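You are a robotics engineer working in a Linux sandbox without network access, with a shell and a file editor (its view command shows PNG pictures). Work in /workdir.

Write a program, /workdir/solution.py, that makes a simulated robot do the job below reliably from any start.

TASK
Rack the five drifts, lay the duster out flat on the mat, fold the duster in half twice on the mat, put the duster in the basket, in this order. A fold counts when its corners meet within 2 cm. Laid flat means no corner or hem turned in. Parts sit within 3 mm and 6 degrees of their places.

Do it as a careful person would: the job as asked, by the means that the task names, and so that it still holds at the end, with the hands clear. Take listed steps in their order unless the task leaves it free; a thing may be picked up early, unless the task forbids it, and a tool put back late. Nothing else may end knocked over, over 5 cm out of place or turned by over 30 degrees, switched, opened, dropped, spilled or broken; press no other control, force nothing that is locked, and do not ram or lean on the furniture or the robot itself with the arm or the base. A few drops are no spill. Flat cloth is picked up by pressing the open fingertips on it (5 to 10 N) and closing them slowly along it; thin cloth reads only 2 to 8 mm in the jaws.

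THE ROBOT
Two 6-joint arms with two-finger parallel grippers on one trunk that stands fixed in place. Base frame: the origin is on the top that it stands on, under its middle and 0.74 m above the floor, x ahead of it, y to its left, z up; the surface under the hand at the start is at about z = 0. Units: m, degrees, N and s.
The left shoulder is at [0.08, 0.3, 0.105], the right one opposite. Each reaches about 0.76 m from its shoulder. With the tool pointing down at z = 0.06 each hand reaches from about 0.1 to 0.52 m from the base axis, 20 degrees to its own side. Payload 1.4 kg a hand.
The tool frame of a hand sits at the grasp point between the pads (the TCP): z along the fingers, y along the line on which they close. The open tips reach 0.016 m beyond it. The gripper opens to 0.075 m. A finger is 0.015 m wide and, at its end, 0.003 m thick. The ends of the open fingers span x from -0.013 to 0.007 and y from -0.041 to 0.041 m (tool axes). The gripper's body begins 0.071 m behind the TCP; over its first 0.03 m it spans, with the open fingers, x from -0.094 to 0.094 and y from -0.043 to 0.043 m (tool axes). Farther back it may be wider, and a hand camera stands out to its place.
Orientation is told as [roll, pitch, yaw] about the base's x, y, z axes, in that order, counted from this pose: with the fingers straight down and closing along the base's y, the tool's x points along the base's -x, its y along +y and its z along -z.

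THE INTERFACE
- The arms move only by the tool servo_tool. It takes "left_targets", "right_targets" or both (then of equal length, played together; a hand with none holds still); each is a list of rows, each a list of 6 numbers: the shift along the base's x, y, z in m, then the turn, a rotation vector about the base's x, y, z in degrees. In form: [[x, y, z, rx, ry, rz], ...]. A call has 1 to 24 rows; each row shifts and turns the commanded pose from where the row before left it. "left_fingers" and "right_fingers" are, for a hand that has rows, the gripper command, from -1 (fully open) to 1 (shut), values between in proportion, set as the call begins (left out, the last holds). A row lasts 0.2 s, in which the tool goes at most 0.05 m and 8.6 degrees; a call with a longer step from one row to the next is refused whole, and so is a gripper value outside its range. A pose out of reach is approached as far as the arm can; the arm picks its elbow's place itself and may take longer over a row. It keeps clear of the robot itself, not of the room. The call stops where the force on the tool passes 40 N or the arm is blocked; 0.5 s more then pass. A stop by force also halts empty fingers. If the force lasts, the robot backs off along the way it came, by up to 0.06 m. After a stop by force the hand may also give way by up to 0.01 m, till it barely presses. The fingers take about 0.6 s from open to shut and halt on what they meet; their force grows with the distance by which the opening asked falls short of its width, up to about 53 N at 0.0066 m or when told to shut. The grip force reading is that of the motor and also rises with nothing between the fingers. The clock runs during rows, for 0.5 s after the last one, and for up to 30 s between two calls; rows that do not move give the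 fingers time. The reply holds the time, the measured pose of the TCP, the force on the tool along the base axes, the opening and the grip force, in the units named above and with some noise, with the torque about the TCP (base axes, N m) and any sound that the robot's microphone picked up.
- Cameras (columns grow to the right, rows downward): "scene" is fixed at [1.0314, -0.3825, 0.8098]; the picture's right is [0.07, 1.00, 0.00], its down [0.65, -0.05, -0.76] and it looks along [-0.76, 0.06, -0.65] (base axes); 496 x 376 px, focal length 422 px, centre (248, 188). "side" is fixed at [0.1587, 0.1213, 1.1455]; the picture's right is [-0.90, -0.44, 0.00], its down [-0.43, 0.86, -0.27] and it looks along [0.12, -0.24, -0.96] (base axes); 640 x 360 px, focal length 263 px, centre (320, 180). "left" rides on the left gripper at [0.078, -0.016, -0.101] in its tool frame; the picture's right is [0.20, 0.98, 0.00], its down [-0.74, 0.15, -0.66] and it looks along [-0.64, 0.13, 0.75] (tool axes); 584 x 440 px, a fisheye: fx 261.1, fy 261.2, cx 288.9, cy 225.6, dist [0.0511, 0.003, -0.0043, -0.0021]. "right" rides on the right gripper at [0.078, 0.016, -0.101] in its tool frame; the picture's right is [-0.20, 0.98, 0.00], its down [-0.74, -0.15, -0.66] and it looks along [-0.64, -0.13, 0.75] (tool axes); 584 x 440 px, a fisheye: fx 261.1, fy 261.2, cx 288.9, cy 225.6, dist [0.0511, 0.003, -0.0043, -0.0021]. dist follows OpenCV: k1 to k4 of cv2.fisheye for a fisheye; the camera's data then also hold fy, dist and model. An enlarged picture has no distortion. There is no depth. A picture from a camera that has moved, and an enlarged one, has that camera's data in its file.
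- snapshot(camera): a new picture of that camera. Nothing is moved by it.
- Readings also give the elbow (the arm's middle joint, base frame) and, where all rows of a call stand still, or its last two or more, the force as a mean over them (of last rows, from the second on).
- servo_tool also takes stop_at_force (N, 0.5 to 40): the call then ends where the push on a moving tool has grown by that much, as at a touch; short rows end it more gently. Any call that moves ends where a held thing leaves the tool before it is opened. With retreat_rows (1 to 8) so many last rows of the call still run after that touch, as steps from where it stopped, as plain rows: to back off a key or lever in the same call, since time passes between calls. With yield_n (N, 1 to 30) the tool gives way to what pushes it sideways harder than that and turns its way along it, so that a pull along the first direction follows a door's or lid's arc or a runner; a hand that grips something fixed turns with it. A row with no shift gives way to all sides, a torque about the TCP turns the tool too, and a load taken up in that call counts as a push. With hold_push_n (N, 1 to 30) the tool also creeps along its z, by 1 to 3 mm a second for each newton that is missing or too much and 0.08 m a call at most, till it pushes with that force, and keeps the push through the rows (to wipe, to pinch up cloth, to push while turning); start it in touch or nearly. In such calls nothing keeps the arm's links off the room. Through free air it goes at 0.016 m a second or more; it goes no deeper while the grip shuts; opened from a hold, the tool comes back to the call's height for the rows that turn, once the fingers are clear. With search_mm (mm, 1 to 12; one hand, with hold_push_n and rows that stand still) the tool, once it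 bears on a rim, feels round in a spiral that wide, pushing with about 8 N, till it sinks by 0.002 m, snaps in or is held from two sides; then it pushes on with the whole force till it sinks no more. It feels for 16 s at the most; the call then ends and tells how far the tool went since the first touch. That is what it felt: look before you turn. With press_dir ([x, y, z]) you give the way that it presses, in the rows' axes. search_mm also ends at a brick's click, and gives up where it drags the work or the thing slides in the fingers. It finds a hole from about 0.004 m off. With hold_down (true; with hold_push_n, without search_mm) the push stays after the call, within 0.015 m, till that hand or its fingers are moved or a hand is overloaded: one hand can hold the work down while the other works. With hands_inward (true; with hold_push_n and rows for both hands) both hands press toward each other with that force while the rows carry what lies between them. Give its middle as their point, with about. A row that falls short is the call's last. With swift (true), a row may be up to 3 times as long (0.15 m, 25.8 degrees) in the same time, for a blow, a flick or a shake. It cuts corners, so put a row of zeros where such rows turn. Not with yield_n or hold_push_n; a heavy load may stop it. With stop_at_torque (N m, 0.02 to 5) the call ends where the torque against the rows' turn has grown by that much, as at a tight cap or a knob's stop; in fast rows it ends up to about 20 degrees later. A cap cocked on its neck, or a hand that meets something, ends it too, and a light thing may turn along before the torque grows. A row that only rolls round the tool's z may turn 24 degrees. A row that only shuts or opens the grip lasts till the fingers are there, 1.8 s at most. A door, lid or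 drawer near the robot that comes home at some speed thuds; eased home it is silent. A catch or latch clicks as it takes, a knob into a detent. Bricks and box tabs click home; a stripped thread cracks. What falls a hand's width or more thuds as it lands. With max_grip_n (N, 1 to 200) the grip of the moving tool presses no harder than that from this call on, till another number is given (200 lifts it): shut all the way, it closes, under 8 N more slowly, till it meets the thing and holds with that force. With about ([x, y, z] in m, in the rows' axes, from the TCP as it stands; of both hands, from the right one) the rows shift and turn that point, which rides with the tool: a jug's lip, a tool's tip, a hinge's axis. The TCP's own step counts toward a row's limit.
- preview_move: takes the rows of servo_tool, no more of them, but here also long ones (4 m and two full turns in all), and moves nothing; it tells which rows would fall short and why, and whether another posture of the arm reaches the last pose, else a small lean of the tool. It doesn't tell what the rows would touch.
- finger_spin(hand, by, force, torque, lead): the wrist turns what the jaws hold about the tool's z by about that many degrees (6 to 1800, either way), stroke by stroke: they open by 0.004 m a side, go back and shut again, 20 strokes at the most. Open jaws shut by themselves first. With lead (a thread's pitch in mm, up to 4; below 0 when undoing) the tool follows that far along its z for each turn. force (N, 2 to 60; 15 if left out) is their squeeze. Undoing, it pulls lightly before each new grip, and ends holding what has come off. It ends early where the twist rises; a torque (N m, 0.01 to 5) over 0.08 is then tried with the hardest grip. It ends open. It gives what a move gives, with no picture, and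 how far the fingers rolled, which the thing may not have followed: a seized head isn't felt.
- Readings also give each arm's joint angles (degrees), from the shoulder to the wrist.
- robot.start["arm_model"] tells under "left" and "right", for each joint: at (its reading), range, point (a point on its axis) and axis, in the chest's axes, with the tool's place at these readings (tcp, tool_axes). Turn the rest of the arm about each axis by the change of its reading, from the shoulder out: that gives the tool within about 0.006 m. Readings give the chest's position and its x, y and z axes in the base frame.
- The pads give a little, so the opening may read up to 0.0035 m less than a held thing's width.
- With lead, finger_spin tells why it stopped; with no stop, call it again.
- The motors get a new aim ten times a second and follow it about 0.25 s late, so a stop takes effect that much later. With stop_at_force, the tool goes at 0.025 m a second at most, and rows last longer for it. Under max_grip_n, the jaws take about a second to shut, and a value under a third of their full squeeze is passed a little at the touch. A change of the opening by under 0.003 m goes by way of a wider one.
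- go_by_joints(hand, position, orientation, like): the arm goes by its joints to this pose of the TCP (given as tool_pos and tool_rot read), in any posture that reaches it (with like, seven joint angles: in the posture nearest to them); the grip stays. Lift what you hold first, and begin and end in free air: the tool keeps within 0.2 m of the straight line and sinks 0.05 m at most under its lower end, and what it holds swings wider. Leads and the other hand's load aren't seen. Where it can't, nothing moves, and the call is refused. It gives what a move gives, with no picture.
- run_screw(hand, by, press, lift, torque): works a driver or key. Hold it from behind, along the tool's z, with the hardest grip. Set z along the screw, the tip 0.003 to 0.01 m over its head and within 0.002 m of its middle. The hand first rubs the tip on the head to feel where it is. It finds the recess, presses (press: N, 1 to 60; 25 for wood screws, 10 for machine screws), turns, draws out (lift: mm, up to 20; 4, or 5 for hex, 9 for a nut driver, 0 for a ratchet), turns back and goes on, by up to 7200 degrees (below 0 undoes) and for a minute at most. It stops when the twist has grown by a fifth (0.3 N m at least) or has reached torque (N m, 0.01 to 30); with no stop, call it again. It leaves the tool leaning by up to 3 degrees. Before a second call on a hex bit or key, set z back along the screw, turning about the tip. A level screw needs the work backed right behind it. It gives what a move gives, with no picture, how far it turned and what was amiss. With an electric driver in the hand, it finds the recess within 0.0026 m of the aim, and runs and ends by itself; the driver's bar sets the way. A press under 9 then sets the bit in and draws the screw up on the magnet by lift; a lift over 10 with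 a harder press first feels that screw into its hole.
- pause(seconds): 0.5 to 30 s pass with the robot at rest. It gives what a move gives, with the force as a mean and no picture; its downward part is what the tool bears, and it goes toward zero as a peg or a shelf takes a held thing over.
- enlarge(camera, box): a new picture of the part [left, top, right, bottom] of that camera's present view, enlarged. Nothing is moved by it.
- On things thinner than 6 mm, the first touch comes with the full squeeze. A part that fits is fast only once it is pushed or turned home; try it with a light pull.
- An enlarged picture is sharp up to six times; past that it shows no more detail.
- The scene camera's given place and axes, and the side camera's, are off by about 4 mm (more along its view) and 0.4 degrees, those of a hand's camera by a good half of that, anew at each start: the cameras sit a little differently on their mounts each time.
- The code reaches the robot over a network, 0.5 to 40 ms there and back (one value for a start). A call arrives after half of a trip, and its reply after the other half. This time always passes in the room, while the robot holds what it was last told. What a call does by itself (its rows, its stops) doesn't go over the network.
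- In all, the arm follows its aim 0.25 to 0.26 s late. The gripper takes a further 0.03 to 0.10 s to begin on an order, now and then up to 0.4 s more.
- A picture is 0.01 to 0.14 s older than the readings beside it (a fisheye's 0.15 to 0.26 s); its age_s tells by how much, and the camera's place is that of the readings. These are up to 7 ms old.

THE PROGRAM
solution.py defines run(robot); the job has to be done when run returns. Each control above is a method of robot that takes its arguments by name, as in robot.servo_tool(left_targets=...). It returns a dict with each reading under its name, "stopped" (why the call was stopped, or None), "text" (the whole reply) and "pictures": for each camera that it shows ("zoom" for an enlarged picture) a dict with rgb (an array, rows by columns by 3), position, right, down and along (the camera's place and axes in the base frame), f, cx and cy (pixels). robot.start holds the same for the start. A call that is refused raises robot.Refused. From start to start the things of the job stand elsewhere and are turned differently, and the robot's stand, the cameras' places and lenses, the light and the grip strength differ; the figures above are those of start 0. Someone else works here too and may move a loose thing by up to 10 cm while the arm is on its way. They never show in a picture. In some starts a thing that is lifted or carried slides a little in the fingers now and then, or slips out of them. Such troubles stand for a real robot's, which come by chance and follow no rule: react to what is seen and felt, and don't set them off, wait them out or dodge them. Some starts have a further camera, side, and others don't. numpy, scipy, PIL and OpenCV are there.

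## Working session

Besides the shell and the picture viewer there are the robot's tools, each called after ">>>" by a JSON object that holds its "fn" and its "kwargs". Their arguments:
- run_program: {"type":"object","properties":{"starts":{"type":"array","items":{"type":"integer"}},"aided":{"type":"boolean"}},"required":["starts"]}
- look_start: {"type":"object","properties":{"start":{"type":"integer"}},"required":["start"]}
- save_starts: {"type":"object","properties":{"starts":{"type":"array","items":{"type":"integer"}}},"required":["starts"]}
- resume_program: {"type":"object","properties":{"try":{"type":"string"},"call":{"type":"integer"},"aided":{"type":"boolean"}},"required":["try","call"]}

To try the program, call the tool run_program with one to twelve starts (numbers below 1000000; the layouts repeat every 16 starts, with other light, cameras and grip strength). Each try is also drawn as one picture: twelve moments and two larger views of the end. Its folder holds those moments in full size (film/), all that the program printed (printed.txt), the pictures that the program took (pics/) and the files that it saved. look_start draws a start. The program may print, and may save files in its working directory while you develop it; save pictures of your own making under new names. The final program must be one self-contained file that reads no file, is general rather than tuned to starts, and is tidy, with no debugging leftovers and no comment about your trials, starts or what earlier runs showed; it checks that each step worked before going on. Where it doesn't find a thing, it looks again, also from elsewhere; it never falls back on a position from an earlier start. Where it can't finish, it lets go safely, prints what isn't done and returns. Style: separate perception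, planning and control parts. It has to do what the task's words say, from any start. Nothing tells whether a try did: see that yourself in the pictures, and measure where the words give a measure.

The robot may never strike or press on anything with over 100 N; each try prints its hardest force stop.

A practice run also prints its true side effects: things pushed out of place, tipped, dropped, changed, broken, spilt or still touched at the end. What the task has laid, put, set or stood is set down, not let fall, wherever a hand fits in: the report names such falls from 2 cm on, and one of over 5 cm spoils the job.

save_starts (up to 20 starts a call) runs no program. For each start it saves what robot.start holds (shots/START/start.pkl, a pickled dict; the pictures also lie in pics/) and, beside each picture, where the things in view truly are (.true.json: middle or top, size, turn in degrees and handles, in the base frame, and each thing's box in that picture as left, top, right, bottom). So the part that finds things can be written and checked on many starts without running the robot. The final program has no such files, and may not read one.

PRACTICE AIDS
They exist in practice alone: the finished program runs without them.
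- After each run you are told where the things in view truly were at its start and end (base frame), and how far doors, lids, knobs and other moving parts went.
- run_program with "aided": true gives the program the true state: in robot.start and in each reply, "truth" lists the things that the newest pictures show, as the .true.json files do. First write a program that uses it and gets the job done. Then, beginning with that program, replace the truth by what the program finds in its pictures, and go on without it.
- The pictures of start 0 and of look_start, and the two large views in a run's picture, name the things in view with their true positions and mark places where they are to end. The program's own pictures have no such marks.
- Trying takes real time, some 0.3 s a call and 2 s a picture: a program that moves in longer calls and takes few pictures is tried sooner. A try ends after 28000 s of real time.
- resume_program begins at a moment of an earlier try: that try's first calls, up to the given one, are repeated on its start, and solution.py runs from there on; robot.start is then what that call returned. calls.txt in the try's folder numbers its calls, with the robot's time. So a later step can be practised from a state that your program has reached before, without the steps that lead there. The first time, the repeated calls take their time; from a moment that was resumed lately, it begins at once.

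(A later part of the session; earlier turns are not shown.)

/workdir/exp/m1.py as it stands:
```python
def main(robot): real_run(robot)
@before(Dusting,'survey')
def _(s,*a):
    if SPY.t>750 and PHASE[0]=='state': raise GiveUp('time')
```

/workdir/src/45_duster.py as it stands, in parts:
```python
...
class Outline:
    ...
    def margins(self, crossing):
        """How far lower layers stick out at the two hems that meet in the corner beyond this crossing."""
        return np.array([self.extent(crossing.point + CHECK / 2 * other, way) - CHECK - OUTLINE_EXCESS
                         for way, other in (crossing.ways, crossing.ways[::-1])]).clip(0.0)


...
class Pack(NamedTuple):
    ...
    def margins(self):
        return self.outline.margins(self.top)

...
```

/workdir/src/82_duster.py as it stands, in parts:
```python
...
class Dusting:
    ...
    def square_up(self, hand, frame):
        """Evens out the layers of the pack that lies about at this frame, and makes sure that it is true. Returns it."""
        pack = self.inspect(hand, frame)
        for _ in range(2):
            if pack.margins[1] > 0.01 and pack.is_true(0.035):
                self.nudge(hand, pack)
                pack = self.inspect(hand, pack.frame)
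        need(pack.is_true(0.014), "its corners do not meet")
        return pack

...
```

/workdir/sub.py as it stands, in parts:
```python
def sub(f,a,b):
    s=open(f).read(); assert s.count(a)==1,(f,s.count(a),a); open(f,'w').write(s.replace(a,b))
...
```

```bash
cd /workdir && cat src/64_cloth_plans.py
```

```text
# ======================================================================================
# Planning: how to hold and lay the duster
# ======================================================================================

LOOKOUT = {RIGHT: [-47, -40, 112, 79, 74, 105], LEFT: [43, 0, 70, 65, 57, 58]}
STROKE_YAW = {RIGHT: 30.0, LEFT: -10.0}
RELEASE_HEIGHT = 0.012
STROKE_MARGIN, STROKE_SPREAD, STROKE_LAG = 0.038, 0.004, {RIGHT: 0.025, LEFT: 0.036}
FOOT_SPARE = 0.138
OVERHANG, MOST_OVERHANG = 0.025, 0.035
# For the point midway between the hands: x and y from the flat duster's place, z, and the fingers' forward lean.
COURSES = {
    "diagonal": [(-0.115, -0.01, 0.28, 0), (-0.1, -0.01, 0.22, 0), (-0.02, -0.01, 0.15, 0), (0.095, -0.01, 0.05, 0), (0.13, -0.01, RELEASE_HEIGHT, 0)],
    "edge": [(-0.07, -0.005, 0.335, 0), (-0.052, -0.005, 0.28, 0), (0.055, 0.0, 0.21, 0), (0.185, 0.015, 0.07, 0), (0.222, 0.02, 0.03, 0)],
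    "hem": [(-0.07, -0.005, 0.295, 0), (-0.052, -0.005, 0.265, 0), (0.05, 0.0, 0.195, 0), (0.18, 0.015, 0.07, 0), (0.214, 0.02, 0.03, 0)],
    "fold": [(0.18, 0.0, 0.19, 0), (0.177, 0.0, 0.155, 0), (0.12, 0.0, 0.122, 10), (0.07, 0.0, 0.085, 20), (0.005, 0.0, 0.04, 30),
             (-0.022, 0.0, RELEASE_HEIGHT, 30)],
}
FOLD_LEAD, FOLD_DEPTH, FOLD_OPENING = {RIGHT: -0.0035, LEFT: -0.001}, {RIGHT: 0.004, LEFT: 0.014}, 0.046
# For the right fingertips in the second fold: x and y from the left open corner, z, their yaw, their lean and its bearing.
TURNING_OVER = [(-0.11, -0.25, 0.09, -53, 0, 0), (-0.06, -0.215, 0.135, -25, 10, 0)]
TURNING_BACK = [(-0.095, -0.06, 0.075, 65, 25, 60), (-0.05, -0.11, 0.13, 30, 15, 30)]
OVERHEAD = [(-0.025, -0.163, 0.153, 5, 15, 0), (-0.012, -0.11, 0.16, 22, 15, 20), (-0.015, -0.06, 0.155, 24, 15, 30)]
LANDING = [(-0.017, -0.046, 0.132, 24, 15, 30)]
LOWERING = [(-0.06, -0.042, 0.115, 48, 20, 50), (-0.1, -0.04, 0.078, 70, 25, 60), (-0.124, -0.031, 0.018, 90, 30, 30)]
LANDING_AIM = (0.005, -0.004)
SCOOP_OPENING, SCOOP_DEPTH = 0.068, 0.058
NUDGE_OPENING = 0.06
TOW_HEIGHT = 0.06


def lookout(hand, mat):
    """A pose from which the hand's camera overlooks the mat."""
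    aside = mat.frame.centre[1] - FOOT[RIGHT][1] + 0.02 if hand == LEFT else 0.0
    return tool_pose(hand, LOOKOUT[hand]).moved(np.array([0.0, aside, 0.0]))


def inspecting(hand, place, other):
    """A pose from which the hand's camera looks down on this place, past the fingertips; `other` is the other hand's pose."""
    yaw, forward, aside = box_points(range(0, 360, 10), range(-12, 13, 4), range(-36, 37, 4)).T
    axes = leaning(aside, yaw + 90) @ leaning(forward, yaw) @ attitude(yaw)
    camera = at_height(place - column(0.34 * np.tan(np.radians(forward + 12))) * heading(yaw), 0.34)
    options = Pose.placing(camera_parts(hand)[0].mean(axis=0), camera, axes)
    return options.item(np.argmin(30 * (hardship(hand, options) + crowding({hand: options, OTHER[hand]: other})) + 5 * forward + np.abs(aside)))


def flat_place(mat):
    """Where the duster is to lie flat: at the mat's far edge, ahead of the right arm's foot."""
    play = (mat.size - DUSTER_SIDE) / 2 + [0.0, 0.004]
    return np.clip(FOOT[RIGHT] + [1.0, 0.02], mat.frame.centre - play, mat.frame.centre + play)


class Grip(NamedTuple):
    """How a hand pinches the cloth at a tip of its outline."""
    tip: Tip
    pose: Pose
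    opening: float
    cost: float

    @property
    def yaw(self):
        return bearing(self.pose.axes[:, 1]) - 90

    @property
    def spot(self):
        return self.pose.at(TIP)[:2]


def grip_at(hand, tip, other, aim):
    """The best pinch at a tip: where the arm can, and always at a straight side, the jaws close along the rim.

    `other` is the other hand's pose; `aim` is the yaw that suits the move to come.
    """
    off, lean, _ = box_points(range(0, 360, 10 if tip.cover < 0.5 else 180), range(-20, 41, 5), (0,)).T
    yaw, askew = bearing(tip.inward) + off, np.abs(wrap(off, 180)) / 90
    spots = tip.point + column(0.022 + 0.009 * askew) * tip.inward
    options = Pose.placing(TIP, at_height(spots, CLOTH_LEVEL + 0.0001 * np.abs(lean)), attitude(yaw, lean))
    cost = (30 * (hardship(hand, options) + hardship(hand, options.moved(0.03 * UP)) + crowding({hand: options, OTHER[hand]: other}))
            + 70 * askew + 0.7 * np.abs(lean) + 0.1 * sideways(hand, options) + 0.3 * np.abs(wrap(yaw - aim)))
    best = cost.argmin()
    return Grip(tip, options.item(best), 0.055 + 0.017 * askew[best], cost[best])


def grips_at(tips, mat, aims):
    """The best pinches of both hands at once, each at its tip."""
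    pairs = []
    for first, second in (HANDS, HANDS[::-1]):
        grip = grip_at(first, tips[first], lookout(second, mat).moved(UP), aims[first])
        pairs.append({first: grip, second: grip_at(second, tips[second], grip.pose, aims[second])})
    return min(pairs, key=cost_of)


def cost_of(grips):
    return sum(grip.cost for grip in grips.values())


def holding_at(hand, xy, z, yaw, lean=0.0, towards=0.0):
    return holding_pose(hand, at_height(xy, z), leaning(lean, towards) @ attitude(yaw))


def set_lower(hand, pose, z):
    """The pose that has the fingertips no higher than z, and the hand upright enough to keep off the table."""
    lean = np.degrees(np.arccos(np.clip(-pose.axes[2, 2], -1, 1)))
    return holding_pose(hand, np.minimum(pose.at(TIP), [np.inf, np.inf, z]), leaning(min(30 - lean, 0), bearing(pose.axes[:, 2])) @ pose.axes)


class Move(NamedTuple):
    """A way to move the duster: pinches, then stretches of stations, each a pose for every hand that holds."""
    kind: str
    grips: dict
    stretches: list


def tip_to_unfold(outline, history, mat):
    """The upper layer's corner, if the duster has just been folded twice and lies on the mat or in the basket; or None."""
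    crossing = history[-1] == "second fold" and outline.crossing_near(outline.middle, outline.yaw() - 90 * (mat.beyond(outline.middle) > 0))
    return crossing.corner.deeper(0.025) if crossing else None


def tip_to_draw(outline, passed_over, mat, basket, random):
    """The tip that is most likely a corner and can be pinched, unless it is near the point to be passed over."""
    def doubt(tip):
        hindered = (max(0.16 - length(tip.point - FOOT[RIGHT]), 0.0) + max(tip.point[0] - mat.table_rim + 0.03, 0.0)
                    + max(0.045 - abs(basket.beyond(tip.point + 0.022 * tip.inward)), 0.0))
        return (tip.cover - 0.5 * length(tip.point - outline.middle) + 0.02 * random.normal()
                + 0.3 * (length(tip.point - passed_over) < 0.08) + 10 * hindered)

    return min([*outline.tips, Tip(outline.middle, unit(FOOT[RIGHT] - outline.middle))], key=doubt)


def drawing_out(tip, mat):
    """The move that hangs the duster from one tip and trails it across the mat, which draws out the opposite corner."""
    start, end = mat.frame.centre + [0.15, -0.33], mat.frame.centre + [0.01, 0.17]
    yaw = max(bearing(start - end), arm_bearing(RIGHT, end) - 100)
    grip = grip_at(RIGHT, tip, lookout(LEFT, mat), bearing(tip.inward))
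    above = (grip.spot + mat.frame.centre + [0.15, -0.1]) / 2
    up = [(above, 0.25, (wrap(grip.yaw) + yaw) / 2), (start + [0.0, 0.1], 0.42, yaw), (start, 0.45, yaw)]
    down = [(start + share * (end - start), z, yaw) for share, z in ((0.08, 0.37), (0.45, 0.16), (0.85, 0.04), (1.0, RELEASE_HEIGHT))]
    return Move("tip", {RIGHT: grip}, [[{RIGHT: holding_at(RIGHT, *station)} for station in way] for way in (up, down)])


def swivel_for(left, right):
    """The turn that brings two points side by side before the robot."""
    return wrap(90 - bearing(left - right))


def laying(kind, grips, span, place):
    """The move that hangs the duster between both hands and trails it onto the mat along the course of its kind."""
    left, right = grips[LEFT].spot, grips[RIGHT].spot
    swivel, middle, apart = swivel_for(left, right), (left + right) / 2, length(left - right)

    def station(centre, z, lean=0.0, share=1.0):
        half = heading(90 - (1 - share) * swivel) * min(span, apart + share * (span - apart)) / 2
        return {hand: holding_at(hand, centre - MIRROR[hand] * half, z, grip.yaw + share * swivel, lean) for hand, grip in grips.items()}

    top, *rest = np.array(COURSES[kind]) + np.append(place, [0, 0])
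    up = [station(middle + share * (top[:2] - middle), rise * top[2], 0.0, share) for share, rise in ((0.2, 0.45), (0.6, 0.85), (1.0, 1.0))]
    return Move(kind, grips, [up, [station(point[:2], *point[2:]) for point in rest]])


def best_grips(pairs, mat):
    """The best pinches at one of these pairs of tips, each given as left, right and an extra cost; or None."""
    options = []
    for left, right, extra in pairs:
        swivel = swivel_for(left.point, right.point)
        if abs(swivel) < 70 and max(left.point[0], right.point[0]) < mat.table_rim - 0.01:
            grips = grips_at({LEFT: left, RIGHT: right}, mat, {LEFT: -60 - swivel, RIGHT: -30 - swivel})
            if cost_of(grips) < 250:
                options.append((cost_of(grips) + extra, grips))
    return min(options, key=lambda option: option[0], default=(0, None))[1]


def span_of(grips):
    return length(grips[LEFT].spot - grips[RIGHT].spot)


def laying_by_diagonal(outline, mat):
    """The move that lays the duster as a triangle, held by two opposite corners, or None."""
    grips = best_grips([(left, right, 0) for left, right in itertools.permutations(outline.tips, 2)
                        if length(left.point - right.point) > 0.365 and max(left.cover, right.cover) < 0.36], mat)
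    return grips and laying("diagonal", grips, min(span_of(grips) + 0.015, 0.385), flat_place(mat))


def laying_by_edge(outline, mat):
    """The move that opens a triangle, held by one of its ends and by the upper layer at its apex, or None."""
    apex, pairs = outline.tip_towards(180), []
    crossing = outline.corner_crossing(apex.point, bearing(-apex.inward))
    for end in outline.tips if crossing else []:
        bend, misfit = outline.bend_between(apex, end), length(apex.point - end.point) - DUSTER_SIDE
        if -0.07 < misfit < 0.025 and end.cover < 0.36 and bend < 0.03:
            held_hem, side_hem = sorted(-crossing.ways, key=lambda way: way @ (apex.point - end.point))
            pair = Tip(crossing.corner.point + 0.045 * side_hem, held_hem).deeper(0.005), end
            pairs.append((*sorted(pair, key=lambda tip: -tip.point[1]), 4000 * bend + 2000 * abs(misfit)))
    grips = best_grips(pairs, mat)
    return grips and laying("edge", grips, min(span_of(grips) + 0.01, 0.265), flat_place(mat))


def laying_by_hem(outline, mat, turned_over):
    """The move that lays an open duster anew, held at both sides by its far hem or, to turn it over, by its near one; or None."""
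    left, right = (outline.tip_towards(side * (135 if turned_over else 45)).point for side in (1, -1))
    along = unit(left - right)
    onward = across(-along if turned_over else along)

    def side_tip(corner, inward):
        spot = corner + (0.04 + max(corner[0] - mat.table_rim + 0.04, FOOT[RIGHT][0] + 0.072 - corner[0], 0.0)) * onward
        return Tip(outline.nearest_inside(spot, 0.02) - 0.02 * inward, inward)

    grips = best_grips([(side_tip(left, -along), side_tip(right, along), 0)], mat) if 0.22 < length(left - right) < 0.34 else None
    return grips and laying("hem", grips, min(span_of(grips) + 0.035, 0.272), flat_place(mat))


def since(history, *kinds):
    """The moves that came after the last one of these kinds."""
    return list(itertools.takewhile(lambda kind: kind not in kinds, reversed(history)))


def next_laying(outline, history, mat):
    """The move with both hands that opens the duster further after moves of these kinds, or None.

    Laying it anew by its hem is worth while as long as it gets more open each time.
    """
    least_area = [0.6, 0.85, 0.93, 0.97, 0.97, np.inf][since(history, "tip", "diagonal", "fold").count("hem")]
    if history[-1] == "fold" or outline.area > least_area and np.mean(outline.rim[:, 0] > mat.table_rim - 0.005) < 0.15:
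        return laying_by_hem(outline, mat, history[-1] != "fold" and not lies_right_way(outline))
    if history[-1] == "diagonal":
        return laying_by_edge(outline, mat)
    return laying_by_diagonal(outline, mat)


def needs_drawing_back(outline, history, mat):
    """Whether a duster that has just been laid open lies too far beyond the mat's edge."""
    strokes = since(history, "edge", "hem")
    allowed = MOST_OVERHANG if strokes and not is_spread(outline) else OVERHANG
    return strokes in ([], ["back"], ["back", "back"]) and outline.area > 0.4 and mat.beyond(outline.rim).max() > allowed


def pressing(spots, resting):
    """The poses in which these hands press their shut fingertips on the cloth, each at its spot."""
    paths = steered({hand: [holding_pose(hand, spot, attitude(STROKE_YAW[hand]))] for hand, spot in spots.items()}, resting)
    return {hand: path[0] for hand, path in paths.items()}


def drawing_back(outline, mat):
    """Where the hands press on a duster that lies too far out, and where they draw it, which it follows with some lag.

    They keep away from a corner that is turned in and from the right arm's foot, and draw the hem taut between them.
    """
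    frame = Frame(outline.middle, outline.yaw())
    low, high = np.percentile(frame.to_local(outline.rim), [5, 95], axis=0)
    frame.centre = frame.to_base([low[0] + DUSTER_SIDE / 2, (low[1] + high[1]) / 2])
    starts, ends = {}, {}
    for hand in HANDS:
        side = np.array([0.0, -MIRROR[hand]])
        missing = length(outline.rim - frame.to_base(DUSTER_SIDE / 2 * (side - [1.0, 0.0]))).min()
        starts[hand] = outline.nearest_inside(frame.to_base([STROKE_MARGIN - DUSTER_SIDE / 2, 0.0] + np.clip(0.155 - 1.5 * missing, 0.07, 0.135) * side), 0.02)
        ends[hand] = flat_place(mat) + frame.to_local(starts[hand]) + STROKE_SPREAD * side - [STROKE_LAG[hand], 0.0]
    ahead, aside = ends[RIGHT] - FOOT[RIGHT]
    short = max(np.sqrt(max(FOOT_SPARE ** 2 - aside ** 2, 0.0)) - ahead, 0.0)
    return starts, {hand: end + [short, 0.0] for hand, end in ends.items()}


def first_fold(outline, mat):
    """The move that lifts a flat duster by the middles of two sides and lays the hanging halves on each other, or None."""
    frame, tips = Frame(outline.middle, outline.yaw()), {}
    for hand in HANDS:
        crossing = outline.crossing_near(frame.to_base([0.0, -MIRROR[hand] * CHECK]), frame.yaw)
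        if crossing is None:
            return None
        start, outward = crossing.point + FOLD_LEAD[hand] * crossing.ways[0], -MIRROR[hand] * crossing.ways[1]
        tips[hand] = Tip(start + outline.extent(start, outward) * outward, -outward).deeper(FOLD_DEPTH[hand])
    grips = {hand: grip._replace(opening=FOLD_OPENING) for hand, grip in grips_at(tips, mat, {LEFT: -90, RIGHT: -90}).items()}
    return laying("fold", grips, span_of(grips) + 0.003, flat_place(mat))


def second_fold(rise, corner, correction):
    """Stretches that turn the right half over like a page, until it hangs above the left open corner, and lay it down from there.

    The corner is a frame along the duster's sides. The correction sets how far the half is drawn back, and how far to the side it lands.
    """
    return [[{RIGHT: holding_at(RIGHT, corner.to_base([x, y] + correction * [1.0, min(z / 0.13, 1.0)]), z, corner.yaw + yaw, lean, corner.yaw + towards)}
             for x, y, z, yaw, lean, towards in way] for way in (rise + OVERHEAD, LANDING, LOWERING)]


def easing(corner, shift):
    """Where a finger presses on the halved duster, and how far it draws the top layer past the lower corner, which lies at this shift.

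    In the second fold this layer goes round the inside and would come out too long; so it shares its excess between both ends.
    """
    way = heading(corner.yaw + 112)
    return corner.to_base([-0.03, -0.035]), np.clip(0.01 + shift @ way, 0.005, 0.018) * way


def nudging(hand, pack):
    """The pose in which one fingertip pins the layers that stick out at the side, and the other stands on the top layer."""
    frame = pack.frame
    within = frame.to_base([CHECK - 0.058, 0.0])
    margin = pack.outline.extent(within, pack.top.ways[1]) - CHECK - OUTLINE_EXCESS
    spot = within + (CHECK + max(0.7 * margin, 0.009)) * pack.top.ways[1] - (NUDGE_OPENING / 2 + 0.0015) * heading(frame.yaw + 125)
    options = (Pose.placing(TIP, at_height(spot, CLOTH_LEVEL), leaning(1, frame.yaw - 55) @ attitude(frame.yaw + yaw)) for yaw in (35, 215))
    return within_reach(hand, min(options, key=lambda pose: abs(joint_angles(hand, pose)[5])))


def scooping(pack):
    """The pose in which one right fingertip stands on the mat before the first crease, and the other on the pack."""
    yaw = pack.frame.yaw
    within = Frame(pack.outline.middle, yaw).to_base([0.0, 0.015])
    spot = within - (pack.outline.extent(within, -heading(yaw)) - SCOOP_DEPTH + SCOOP_OPENING / 2) * heading(yaw)
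    return within_reach(RIGHT, Pose.placing(TIP, at_height(spot, CLOTH_LEVEL), leaning(4.5, yaw) @ attitude(yaw + 90)))


def stowing(pose, corner, basket):
    """Stations that tow the folded duster, held at this pose, into the basket.

    The hand keeps low, where the layers stay together, and turns so that the open corner trails behind it.
    """
    start, entry = pose.at(TIP)[:2], Frame(basket.frame.centre, 75 + wrap(basket.frame.yaw + 15, 90))
    marks = [start, start + 0.1 * heading(125), entry.to_base([-0.09, -0.09]), entry.to_base([0.042, -0.008])]
    trailing, yaw = length(start - corner), bearing(pose.axes[:, 1]) - 90 - bearing(start - corner)
    stations = []
    for point in BPoly(np.array(marks)[:, None], [0, 1])(np.linspace(0, 1, 13)[1:]):
        corner = point + trailing * unit(corner - point)
        z = min(np.interp(basket.beyond(point), [0.01, 0.12], [TOW_HEIGHT, 0.03]), 0.018 + 1.3 * length(point - marks[-1]))
        stations.append({RIGHT: holding_at(RIGHT, point, z, yaw + bearing(point - corner))})
    return stations
```

```bash
cd /workdir && cat src/45_duster.py; cat exp/devlib.py
```

```text
# ======================================================================================
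# Perception: the duster
# ======================================================================================

DUSTER_SIDE = 0.31
CHECK = DUSTER_SIDE / 4
CLOTH_LEVEL, FOLDED_LEVEL = MAT_TOP + 0.002, MAT_TOP + 0.005
OUTLINE_EXCESS = 0.002
TIP_RADIUS = 0.035


def is_duster(rgb):
    return (yellowness(rgb) > 0.27) & (greenness(rgb) < 0.02)


def duster_mask(views, places, z, witnesses=1):
    """Where at level z enough views show the duster, and none shows the mat or the table."""
    seen = bare = 0
    for view in views:
        rgb, shown = view.look_up(at_height(places, z))
        seen, bare = seen + (shown & is_duster(rgb)), bare + (shown & ~is_duster(rgb) & (rgb[..., 0] < 150))
    return (seen >= witnesses) & (bare == 0)


def red_lines(views, chart, level):
    """How strongly each cell of the chart shows a line of the duster's check; sharp and steep views count most."""
    points, total, weights = at_height(chart.places(), level + 0.002), 0.0, 1e-6
    for view in views:
        rgb, shown = view.look_up(points)
        cloth = 1.0 * ndimage.binary_erosion(shown & is_duster(rgb), iterations=2)
        fine, broad = (ndimage.gaussian_filter(cloth * greenness(rgb), blur) / (ndimage.gaussian_filter(cloth, blur) + 1e-6)
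                       for blur in np.array([0.001, 0.005]) / chart.cell)
        pixels = np.abs(np.linalg.det(np.stack(np.gradient(view.project(points), chart.cell, axis=(0, 1)), axis=-1)))
        slant = length(points[..., :2] - view.position[:2]) / view.position[2]
        weight = cloth * pixels / (1 + pixels * (0.002 * slant) ** 2)
        total, weights = total + weight * (broad - fine), weights + weight
    return total / weights


class Tip(NamedTuple):
    """A point where the outline sticks out. Cloth covers a quarter of a disc round a right-angled one."""
    point: np.ndarray
    inward: np.ndarray
    cover: float = 0.5
    rim_index: int = 0

    def deeper(self, depth):
        return self._replace(point=self.point + depth * self.inward)


class Crossing(NamedTuple):
    """Where two lines of the check cross, and the ways in which they run."""
    point: np.ndarray
    ways: np.ndarray

    @property
    def corner(self):
        """The corner that lies one square of the check farther on."""
        return Tip(self.point + CHECK * self.ways.sum(axis=0), -unit(self.ways.sum(axis=0)), 0.25)


class Outline:
    """The duster as seen from above."""

    def __init__(self, chart, mask, views, level):
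        self.chart, self.mask, self.views, self.level = chart, mask, views, level
        self.cells = chart.places()[mask]
        self.middle = self.cells.mean(axis=0)
        self.area = len(self.cells) * (chart.cell / DUSTER_SIDE) ** 2
        pixels = max(cv2.findContours(mask.astype(np.uint8), cv2.RETR_EXTERNAL, cv2.CHAIN_APPROX_NONE)[0], key=len)[:, 0]
        self.rim = chart.place(pixels)
        disc = length(Chart.around(np.zeros(2), TIP_RADIUS, chart.cell).places()) < TIP_RADIUS
        cover = read_at(mean_over(mask, disc), pixels) + np.linspace(0, 1e-5, len(pixels))
        sharpest = (cover == ndimage.minimum_filter1d(cover, int(0.07 / chart.cell), mode="wrap")) & (cover < 0.46)
        self.tips = [Tip(self.rim[i], self.inward_at(self.rim[i]), cover[i], i) for i in np.flatnonzero(sharpest)]

    def inward_at(self, point):
        return unit(self.cells[length(self.cells - point) < 1.3 * TIP_RADIUS].mean(axis=0) - point)

    def rim_between(self, first, second):
        """The shorter stretch of the rim from one tip to another."""
        steps = int(wrap(second.rim_index - first.rim_index, len(self.rim)))
        return self.rim.take(first.rim_index + np.sign(steps) * np.arange(abs(steps) + 1), axis=0, mode="wrap")

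    def bend_between(self, first, second):
        """How far the rim strays from the straight line between two tips."""
        return np.abs((self.rim_between(first, second) - first.point) @ across(unit(second.point - first.point))).max()

    def outermost(self, outward):
        """The point of the rim that lies farthest towards this bearing, or one for each of many."""
        return self.rim[np.argmax(self.rim @ heading(outward).T, axis=0)]

    def height_at(self, outward):
        """How high the corner that points to this bearing stands: where the sight lines to it meet. Zero unless two views show it."""
        places, sights = at_height(Chart.around(self.outermost(outward), 0.04, 0.0005).places(), self.level), []
        for view in self.views:
            rgb, shown = view.look_up(places)
            cloth = places[ndimage.binary_opening(shown & is_duster(rgb), iterations=2)]
            if shown.mean() > 0.9 and len(cloth):
                reach = cloth[:, :2] @ heading(outward)
                ray = unit(cloth[reach > reach.max() - 0.0015].mean(axis=0) - view.position)
                sights.append((np.eye(3) - np.outer(ray, ray)) @ np.column_stack([np.eye(3), view.position]))
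        return np.linalg.solve(*np.hsplit(sum(sights), [3]))[2, 0] if len(sights) > 1 else 0.0

    def sides(self):
        """The width and the length of the smallest rectangle round the outline."""
        return np.sort(cv2.minAreaRect((1000 * self.rim).astype(np.float32))[1]) / 1000

    def tip_towards(self, outward):
        index = np.argmax(self.rim @ heading(outward))
        return min(self.tips, key=lambda tip: abs(wrap(tip.rim_index - index, len(self.rim))))

    def nearest_inside(self, point, depth):
        """The place nearest to a point among those that lie this deep within the outline."""
        depths = ndimage.distance_transform_edt(self.mask)[self.mask] * self.chart.cell
        return self.cells[np.argmin(length(self.cells - point) + 10 * np.maximum(depth - depths, 0.0))]

    def yaw(self):
        """How far the check is turned."""
        lines = red_lines(self.views, Chart.around(self.middle, 0.13, 0.001), self.level)
        slope = ndimage.gaussian_filter(lines, 1.5, order=(1, 0)) + 1j * ndimage.gaussian_filter(lines, 1.5, order=(0, 1))
        return np.angle(np.sum(slope ** 4 / (np.abs(slope) ** 2 + 1e-12)), deg=True) / 4

    def crossing_near(self, place, yaw):
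        """The crossing of the check that lies nearest to a place, with its lines running on about along and across `yaw`; or None."""
        chart, window = Chart.around(place, 0.12, 0.001), Chart.around(np.zeros(2), 0.04, 0.001).places()
        lines = np.minimum(red_lines(self.views, chart, self.level), 0.05)
        ways = heading(yaw + np.array([[0.0], [90.0]]) + np.arange(-24, 25))
        scores = np.array([[mean_over(lines, np.exp(-(window @ across(way) / 0.001) ** 2) * (length(window) < 0.04))
                            for way in fan[::2]] for fan in ways])
        near = np.abs(Frame(place, yaw).to_local(chart.places())).max(axis=-1) < CHECK / 2
        strength = near * np.sqrt(scores.max(axis=1).clip(0.0).prod(axis=0))
        if strength.max() < 0.01:
            return None
        point = chart.places()[np.unravel_index(strength.argmax(), strength.shape)]
        rays = sum(read_at(lines, chart.pixel(point + step * ways)) for step in np.arange(0.01, 0.068, 0.002))
        return Crossing(point, ways[[0, 1], ndimage.gaussian_filter1d(rays, 1.5).argmax(axis=1)])

    def corner_crossing(self, corner, outward):
        """The upper layer's last crossing before a corner of the outline that points to this bearing; or None."""
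        return self.crossing_near(corner - 1.7 * CHECK * heading(outward), outward - 45)

    def extent(self, start, way):
        """How far the outline goes on from a place within it."""
        cells = Frame(start, bearing(way)).to_local(self.cells)
        return np.sum((cells[:, 0] > 0) * np.maximum(1 - np.abs(cells[:, 1]) / 0.015, 0.0)) * self.chart.cell ** 2 / 0.015

    def margins(self, crossing):
        """How far lower layers stick out at the two hems that meet in the corner beyond this crossing."""
        return np.array([self.extent(crossing.point + CHECK / 2 * other, way) - CHECK - OUTLINE_EXCESS
                         for way, other in (crossing.ways, crossing.ways[::-1])]).clip(0.0)


def cloth_chart(mat):
    return Chart(mat.frame.centre - [0.27, 0.36], mat.frame.centre + [0.27, 0.62], 0.0015)


def find_duster(views, mat, rack, level=CLOTH_LEVEL):
    """The duster's outline in these views, or None."""
    chart = cloth_chart(mat)
    places = chart.places()
    mask = duster_mask(views, places, level)
    for z in (0.012, 0.02):
        mask |= duster_mask(views, places, z, witnesses=3)
    mask &= (rack.beyond(places) > 0.012) & (places[..., 0] < mat.table_rim)
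    mask = ndimage.binary_opening(ndimage.binary_fill_holes(ndimage.binary_closing(mask, iterations=2)))
    labels, count = ndimage.label(mask)
    sizes = np.bincount(labels[mask], minlength=1)
    return Outline(chart, labels == sizes.argmax(), views, level) if sizes.max() * chart.cell ** 2 > 0.004 else None


def has_moved(before, after, mat):
    """Whether the duster has left one place for another between two views of a fixed camera."""
    places = at_height(cloth_chart(mat).places()[::2, ::2], CLOTH_LEVEL)
    (then, shown_then), (now, shown_now) = before.look_up(places), after.look_up(places)
    change = (shown_then & shown_now) * (1 * is_duster(now) - is_duster(then))
    return all(ndimage.binary_erosion(change == sign).sum() > 25 for sign in (-1, 1))


def line_offset(view, pose, opening):
    """How far along the tool's y a line of the check lies from the middle between the open fingertips, which stand on the cloth."""
    offsets = np.linspace(-0.016, 0.016, 65)

    def colours(x, y, z):
        strip = box_points(x + np.linspace(-0.002, 0.002, 5), y + offsets, (z,))
        return view.look_up(pose.position + strip.reshape(5, -1, 3) @ pose.axes.T)[0].mean(axis=0)

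    edges = sum(side * ndimage.gaussian_filter1d(colours(0.004, -side * opening / 2, 0.009)[:, 0], 2, order=1) for side in (-1, 1))
    redness = ndimage.gaussian_filter1d(greenness(colours(*TIP)), 3, order=2, mode="nearest")
    return offsets[redness.argmax()] - offsets[edges.argmax()]


def is_spread(outline):
    """Whether the outline is the full square, with no corner or hem missing."""
    corners = outline.outermost(outline.yaw() + np.arange(45, 360, 90))
    return (outline.area > 1.015 and length(corners - np.roll(corners, 1, axis=0)).min() > 0.3
            and length(corners[:2] - corners[2:]).min() > 0.43)


def lies_right_way(outline):
    """Whether the two red hems of an open duster meet at its near left or its far right corner.

    Those two corners are the stiff ones of the weave: they do not curl up where the folds hide them.
    """
    chart, red = Chart.around(outline.middle, 0.22, 0.001), []
    lines = ndimage.maximum_filter(red_lines(outline.views, chart, outline.level), 9)
    for outward in heading(outline.yaw() + np.arange(0, 360, 90)):
        hem = outline.rim[unit(outline.rim - outline.middle) @ outward > 0.8]
        red.append(np.median(read_at(lines, chart.pixel(hem - 0.003 * outward))))
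    return (red[0] - red[2]) * (red[1] - red[3]) < 4e-5


def open_corners(outline):
    """For both ends of a halved duster: the upper corner, and how far beyond it the lower one is seen to lie; or None."""
    yaw = outline.yaw()
    right, left = (outline.crossing_near(outline.middle + CHECK * heading(yaw + 2 * side), yaw + side - 45) for side in (-45, 45))
    if not (right and left and 0.42 < outline.area < 0.62):
        return None
    (right_side, right_hem), (left_hem, left_side) = outline.margins(right), outline.margins(left)
    aside = (left_side - right_side) * heading(yaw + 90)
    return [(right.corner, right_hem * heading(yaw) + aside), (left.corner, left_hem * heading(yaw) + aside)]


def overshoot(outline, corner):
    """How far the upper half of a duster folded twice reaches past this open corner of the lower half.

    The check tells it for the top layer, which lies a little to one side of the hidden one; failing that, the outline's middle does.
    """
    crossing = outline.crossing_near(corner.to_base([-CHECK, -CHECK]), corner.yaw)
    return corner.to_local(crossing.corner.point) - [0.005, -0.007] if crossing else 2 * (corner.to_local(outline.middle) + CHECK)


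class Pack(NamedTuple):
    """The duster folded twice: its outline and the crossing on its top layer.

    The crossing's ways lead from the first and from the second crease to the hems.
    """
    outline: Outline
    top: Crossing

    @property
    def frame(self):
        return Frame(self.top.point, bearing(self.top.ways.sum(axis=0)) - 45)

    @property
    def margins(self):
        return self.outline.margins(self.top)

    def is_true(self, spare):
        """Whether it is a square of half the side, with no layer sticking out by more than `spare`."""
        width, height = self.outline.sides() - DUSTER_SIDE / 2
        return length(self.margins) < spare and width > -spare / 2 and height < spare + 0.008


def find_pack(outline, yaw):
    """The pack within this outline, whose first crease faces away from about this bearing; or None."""
    top = outline and outline.crossing_near(outline.middle, yaw)
    return top and Pack(outline, top)


# ---------------- development only ----------------
import pickle, time, traceback
real_run=run
np.set_printoptions(suppress=True,linewidth=200,precision=3)
_LOG=open('log.txt','w')
def log(*a): print(f'[{SPY.t:.0f}s #{SPY.n}]',*a,file=_LOG,flush=True)
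class Spy:
    def __init__(s,robot):
        global SPY; SPY=s
        s.r=robot; s.Refused=robot.Refused; s.start=dict(robot.start); s.t=0; s.n=0; s.truth={}; s.last={}; s.t0=time.time()
        s.see(s.start)
        if 'left_tool_pos' not in s.start: s.start.update({k:v for k,v in s.pause(seconds=0.5).items() if k!='pictures'})
        s.start['pictures']=dict(s.start.get('pictures') or {}); s.start['pictures'].pop('zoom',None)
        if 'scene' not in s.start['pictures']:
            for c in ('scene','side'): s.start['pictures'].update(s.snapshot(camera=c)['pictures'])
        s.start['pictures']=dict(sorted(s.start['pictures'].items()))
    def see(s,r):
        s.t=r.get('time_s',s.t); s.last.update({k:v for k,v in r.items() if k!='pictures'})
        for t in r.get('truth') or []: s.truth[t['name']]=t
    def __getattr__(s,name):
        def f(**k):
            r=getattr(s.r,name)(**k); s.n+=1; s.see(r)
            if r.get('stopped'): log('  STOPPED:',r['stopped'])
            for l in r['text'].split('\n'):
                if not l.startswith(('left_','right_','time_s','chest','taken','left joints','right joints','stops so','stopped in')) and 'times;' not in l: log('  txt:',l[:200],*([r.get('left_joint angles'),r.get('right_joint angles')] if 'reach' in l else []))
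            return r
        return f
def pack(v):
    d=dict(v.__dict__); d['rgb']=cv2.imencode('.png',v.rgb.astype(np.uint8))[1]; d['clear']=cv2.imencode('.png',v.clear)[1]; return d
def keep(tag,views,**extra):
    with open('views.pkl','ab') as f: pickle.dump((tag,SPY.n,[pack(v) for v in views],dict(SPY.truth),extra),f)
def cloth_truth(tag=''):
    t=SPY.truth.get('duster')
    if t: log(tag,'TRUE',t['own_corners'],t['lies_open'],t['top_z']); return np.array(t['own_corners'])
def show(rig,h,tag=''):
    log(tag,h,rig.pose(h).at(TIP),'w',rig.opening(h),'F',SPY.last.get(h+'_wrist_force'),'g',SPY.last.get(h+'_grasp_force'))
def run(robot):
    try: main(Spy(robot))
    except Exception as e:
        log(traceback.format_exc()); print('CRASH',repr(e)[:200],[(f.name,f.lineno) for f in traceback.extract_tb(e.__traceback__)][-4:])
    print('real',round(time.time()-SPY.t0),'cpu',round(time.process_time()))
```

```bash
cd /workdir && python3 - <<'E'
from sub import *
sub('src/82_duster.py','pack.margins[1] > 0.01 and','pack.margins[1] > 0.0115 and')
E
sed -i 's/SPY.t>750/SPY.t>800/' exp/m1.py; ./mk r0 g0 k0 w0 m1
```

```text
(no output)
```

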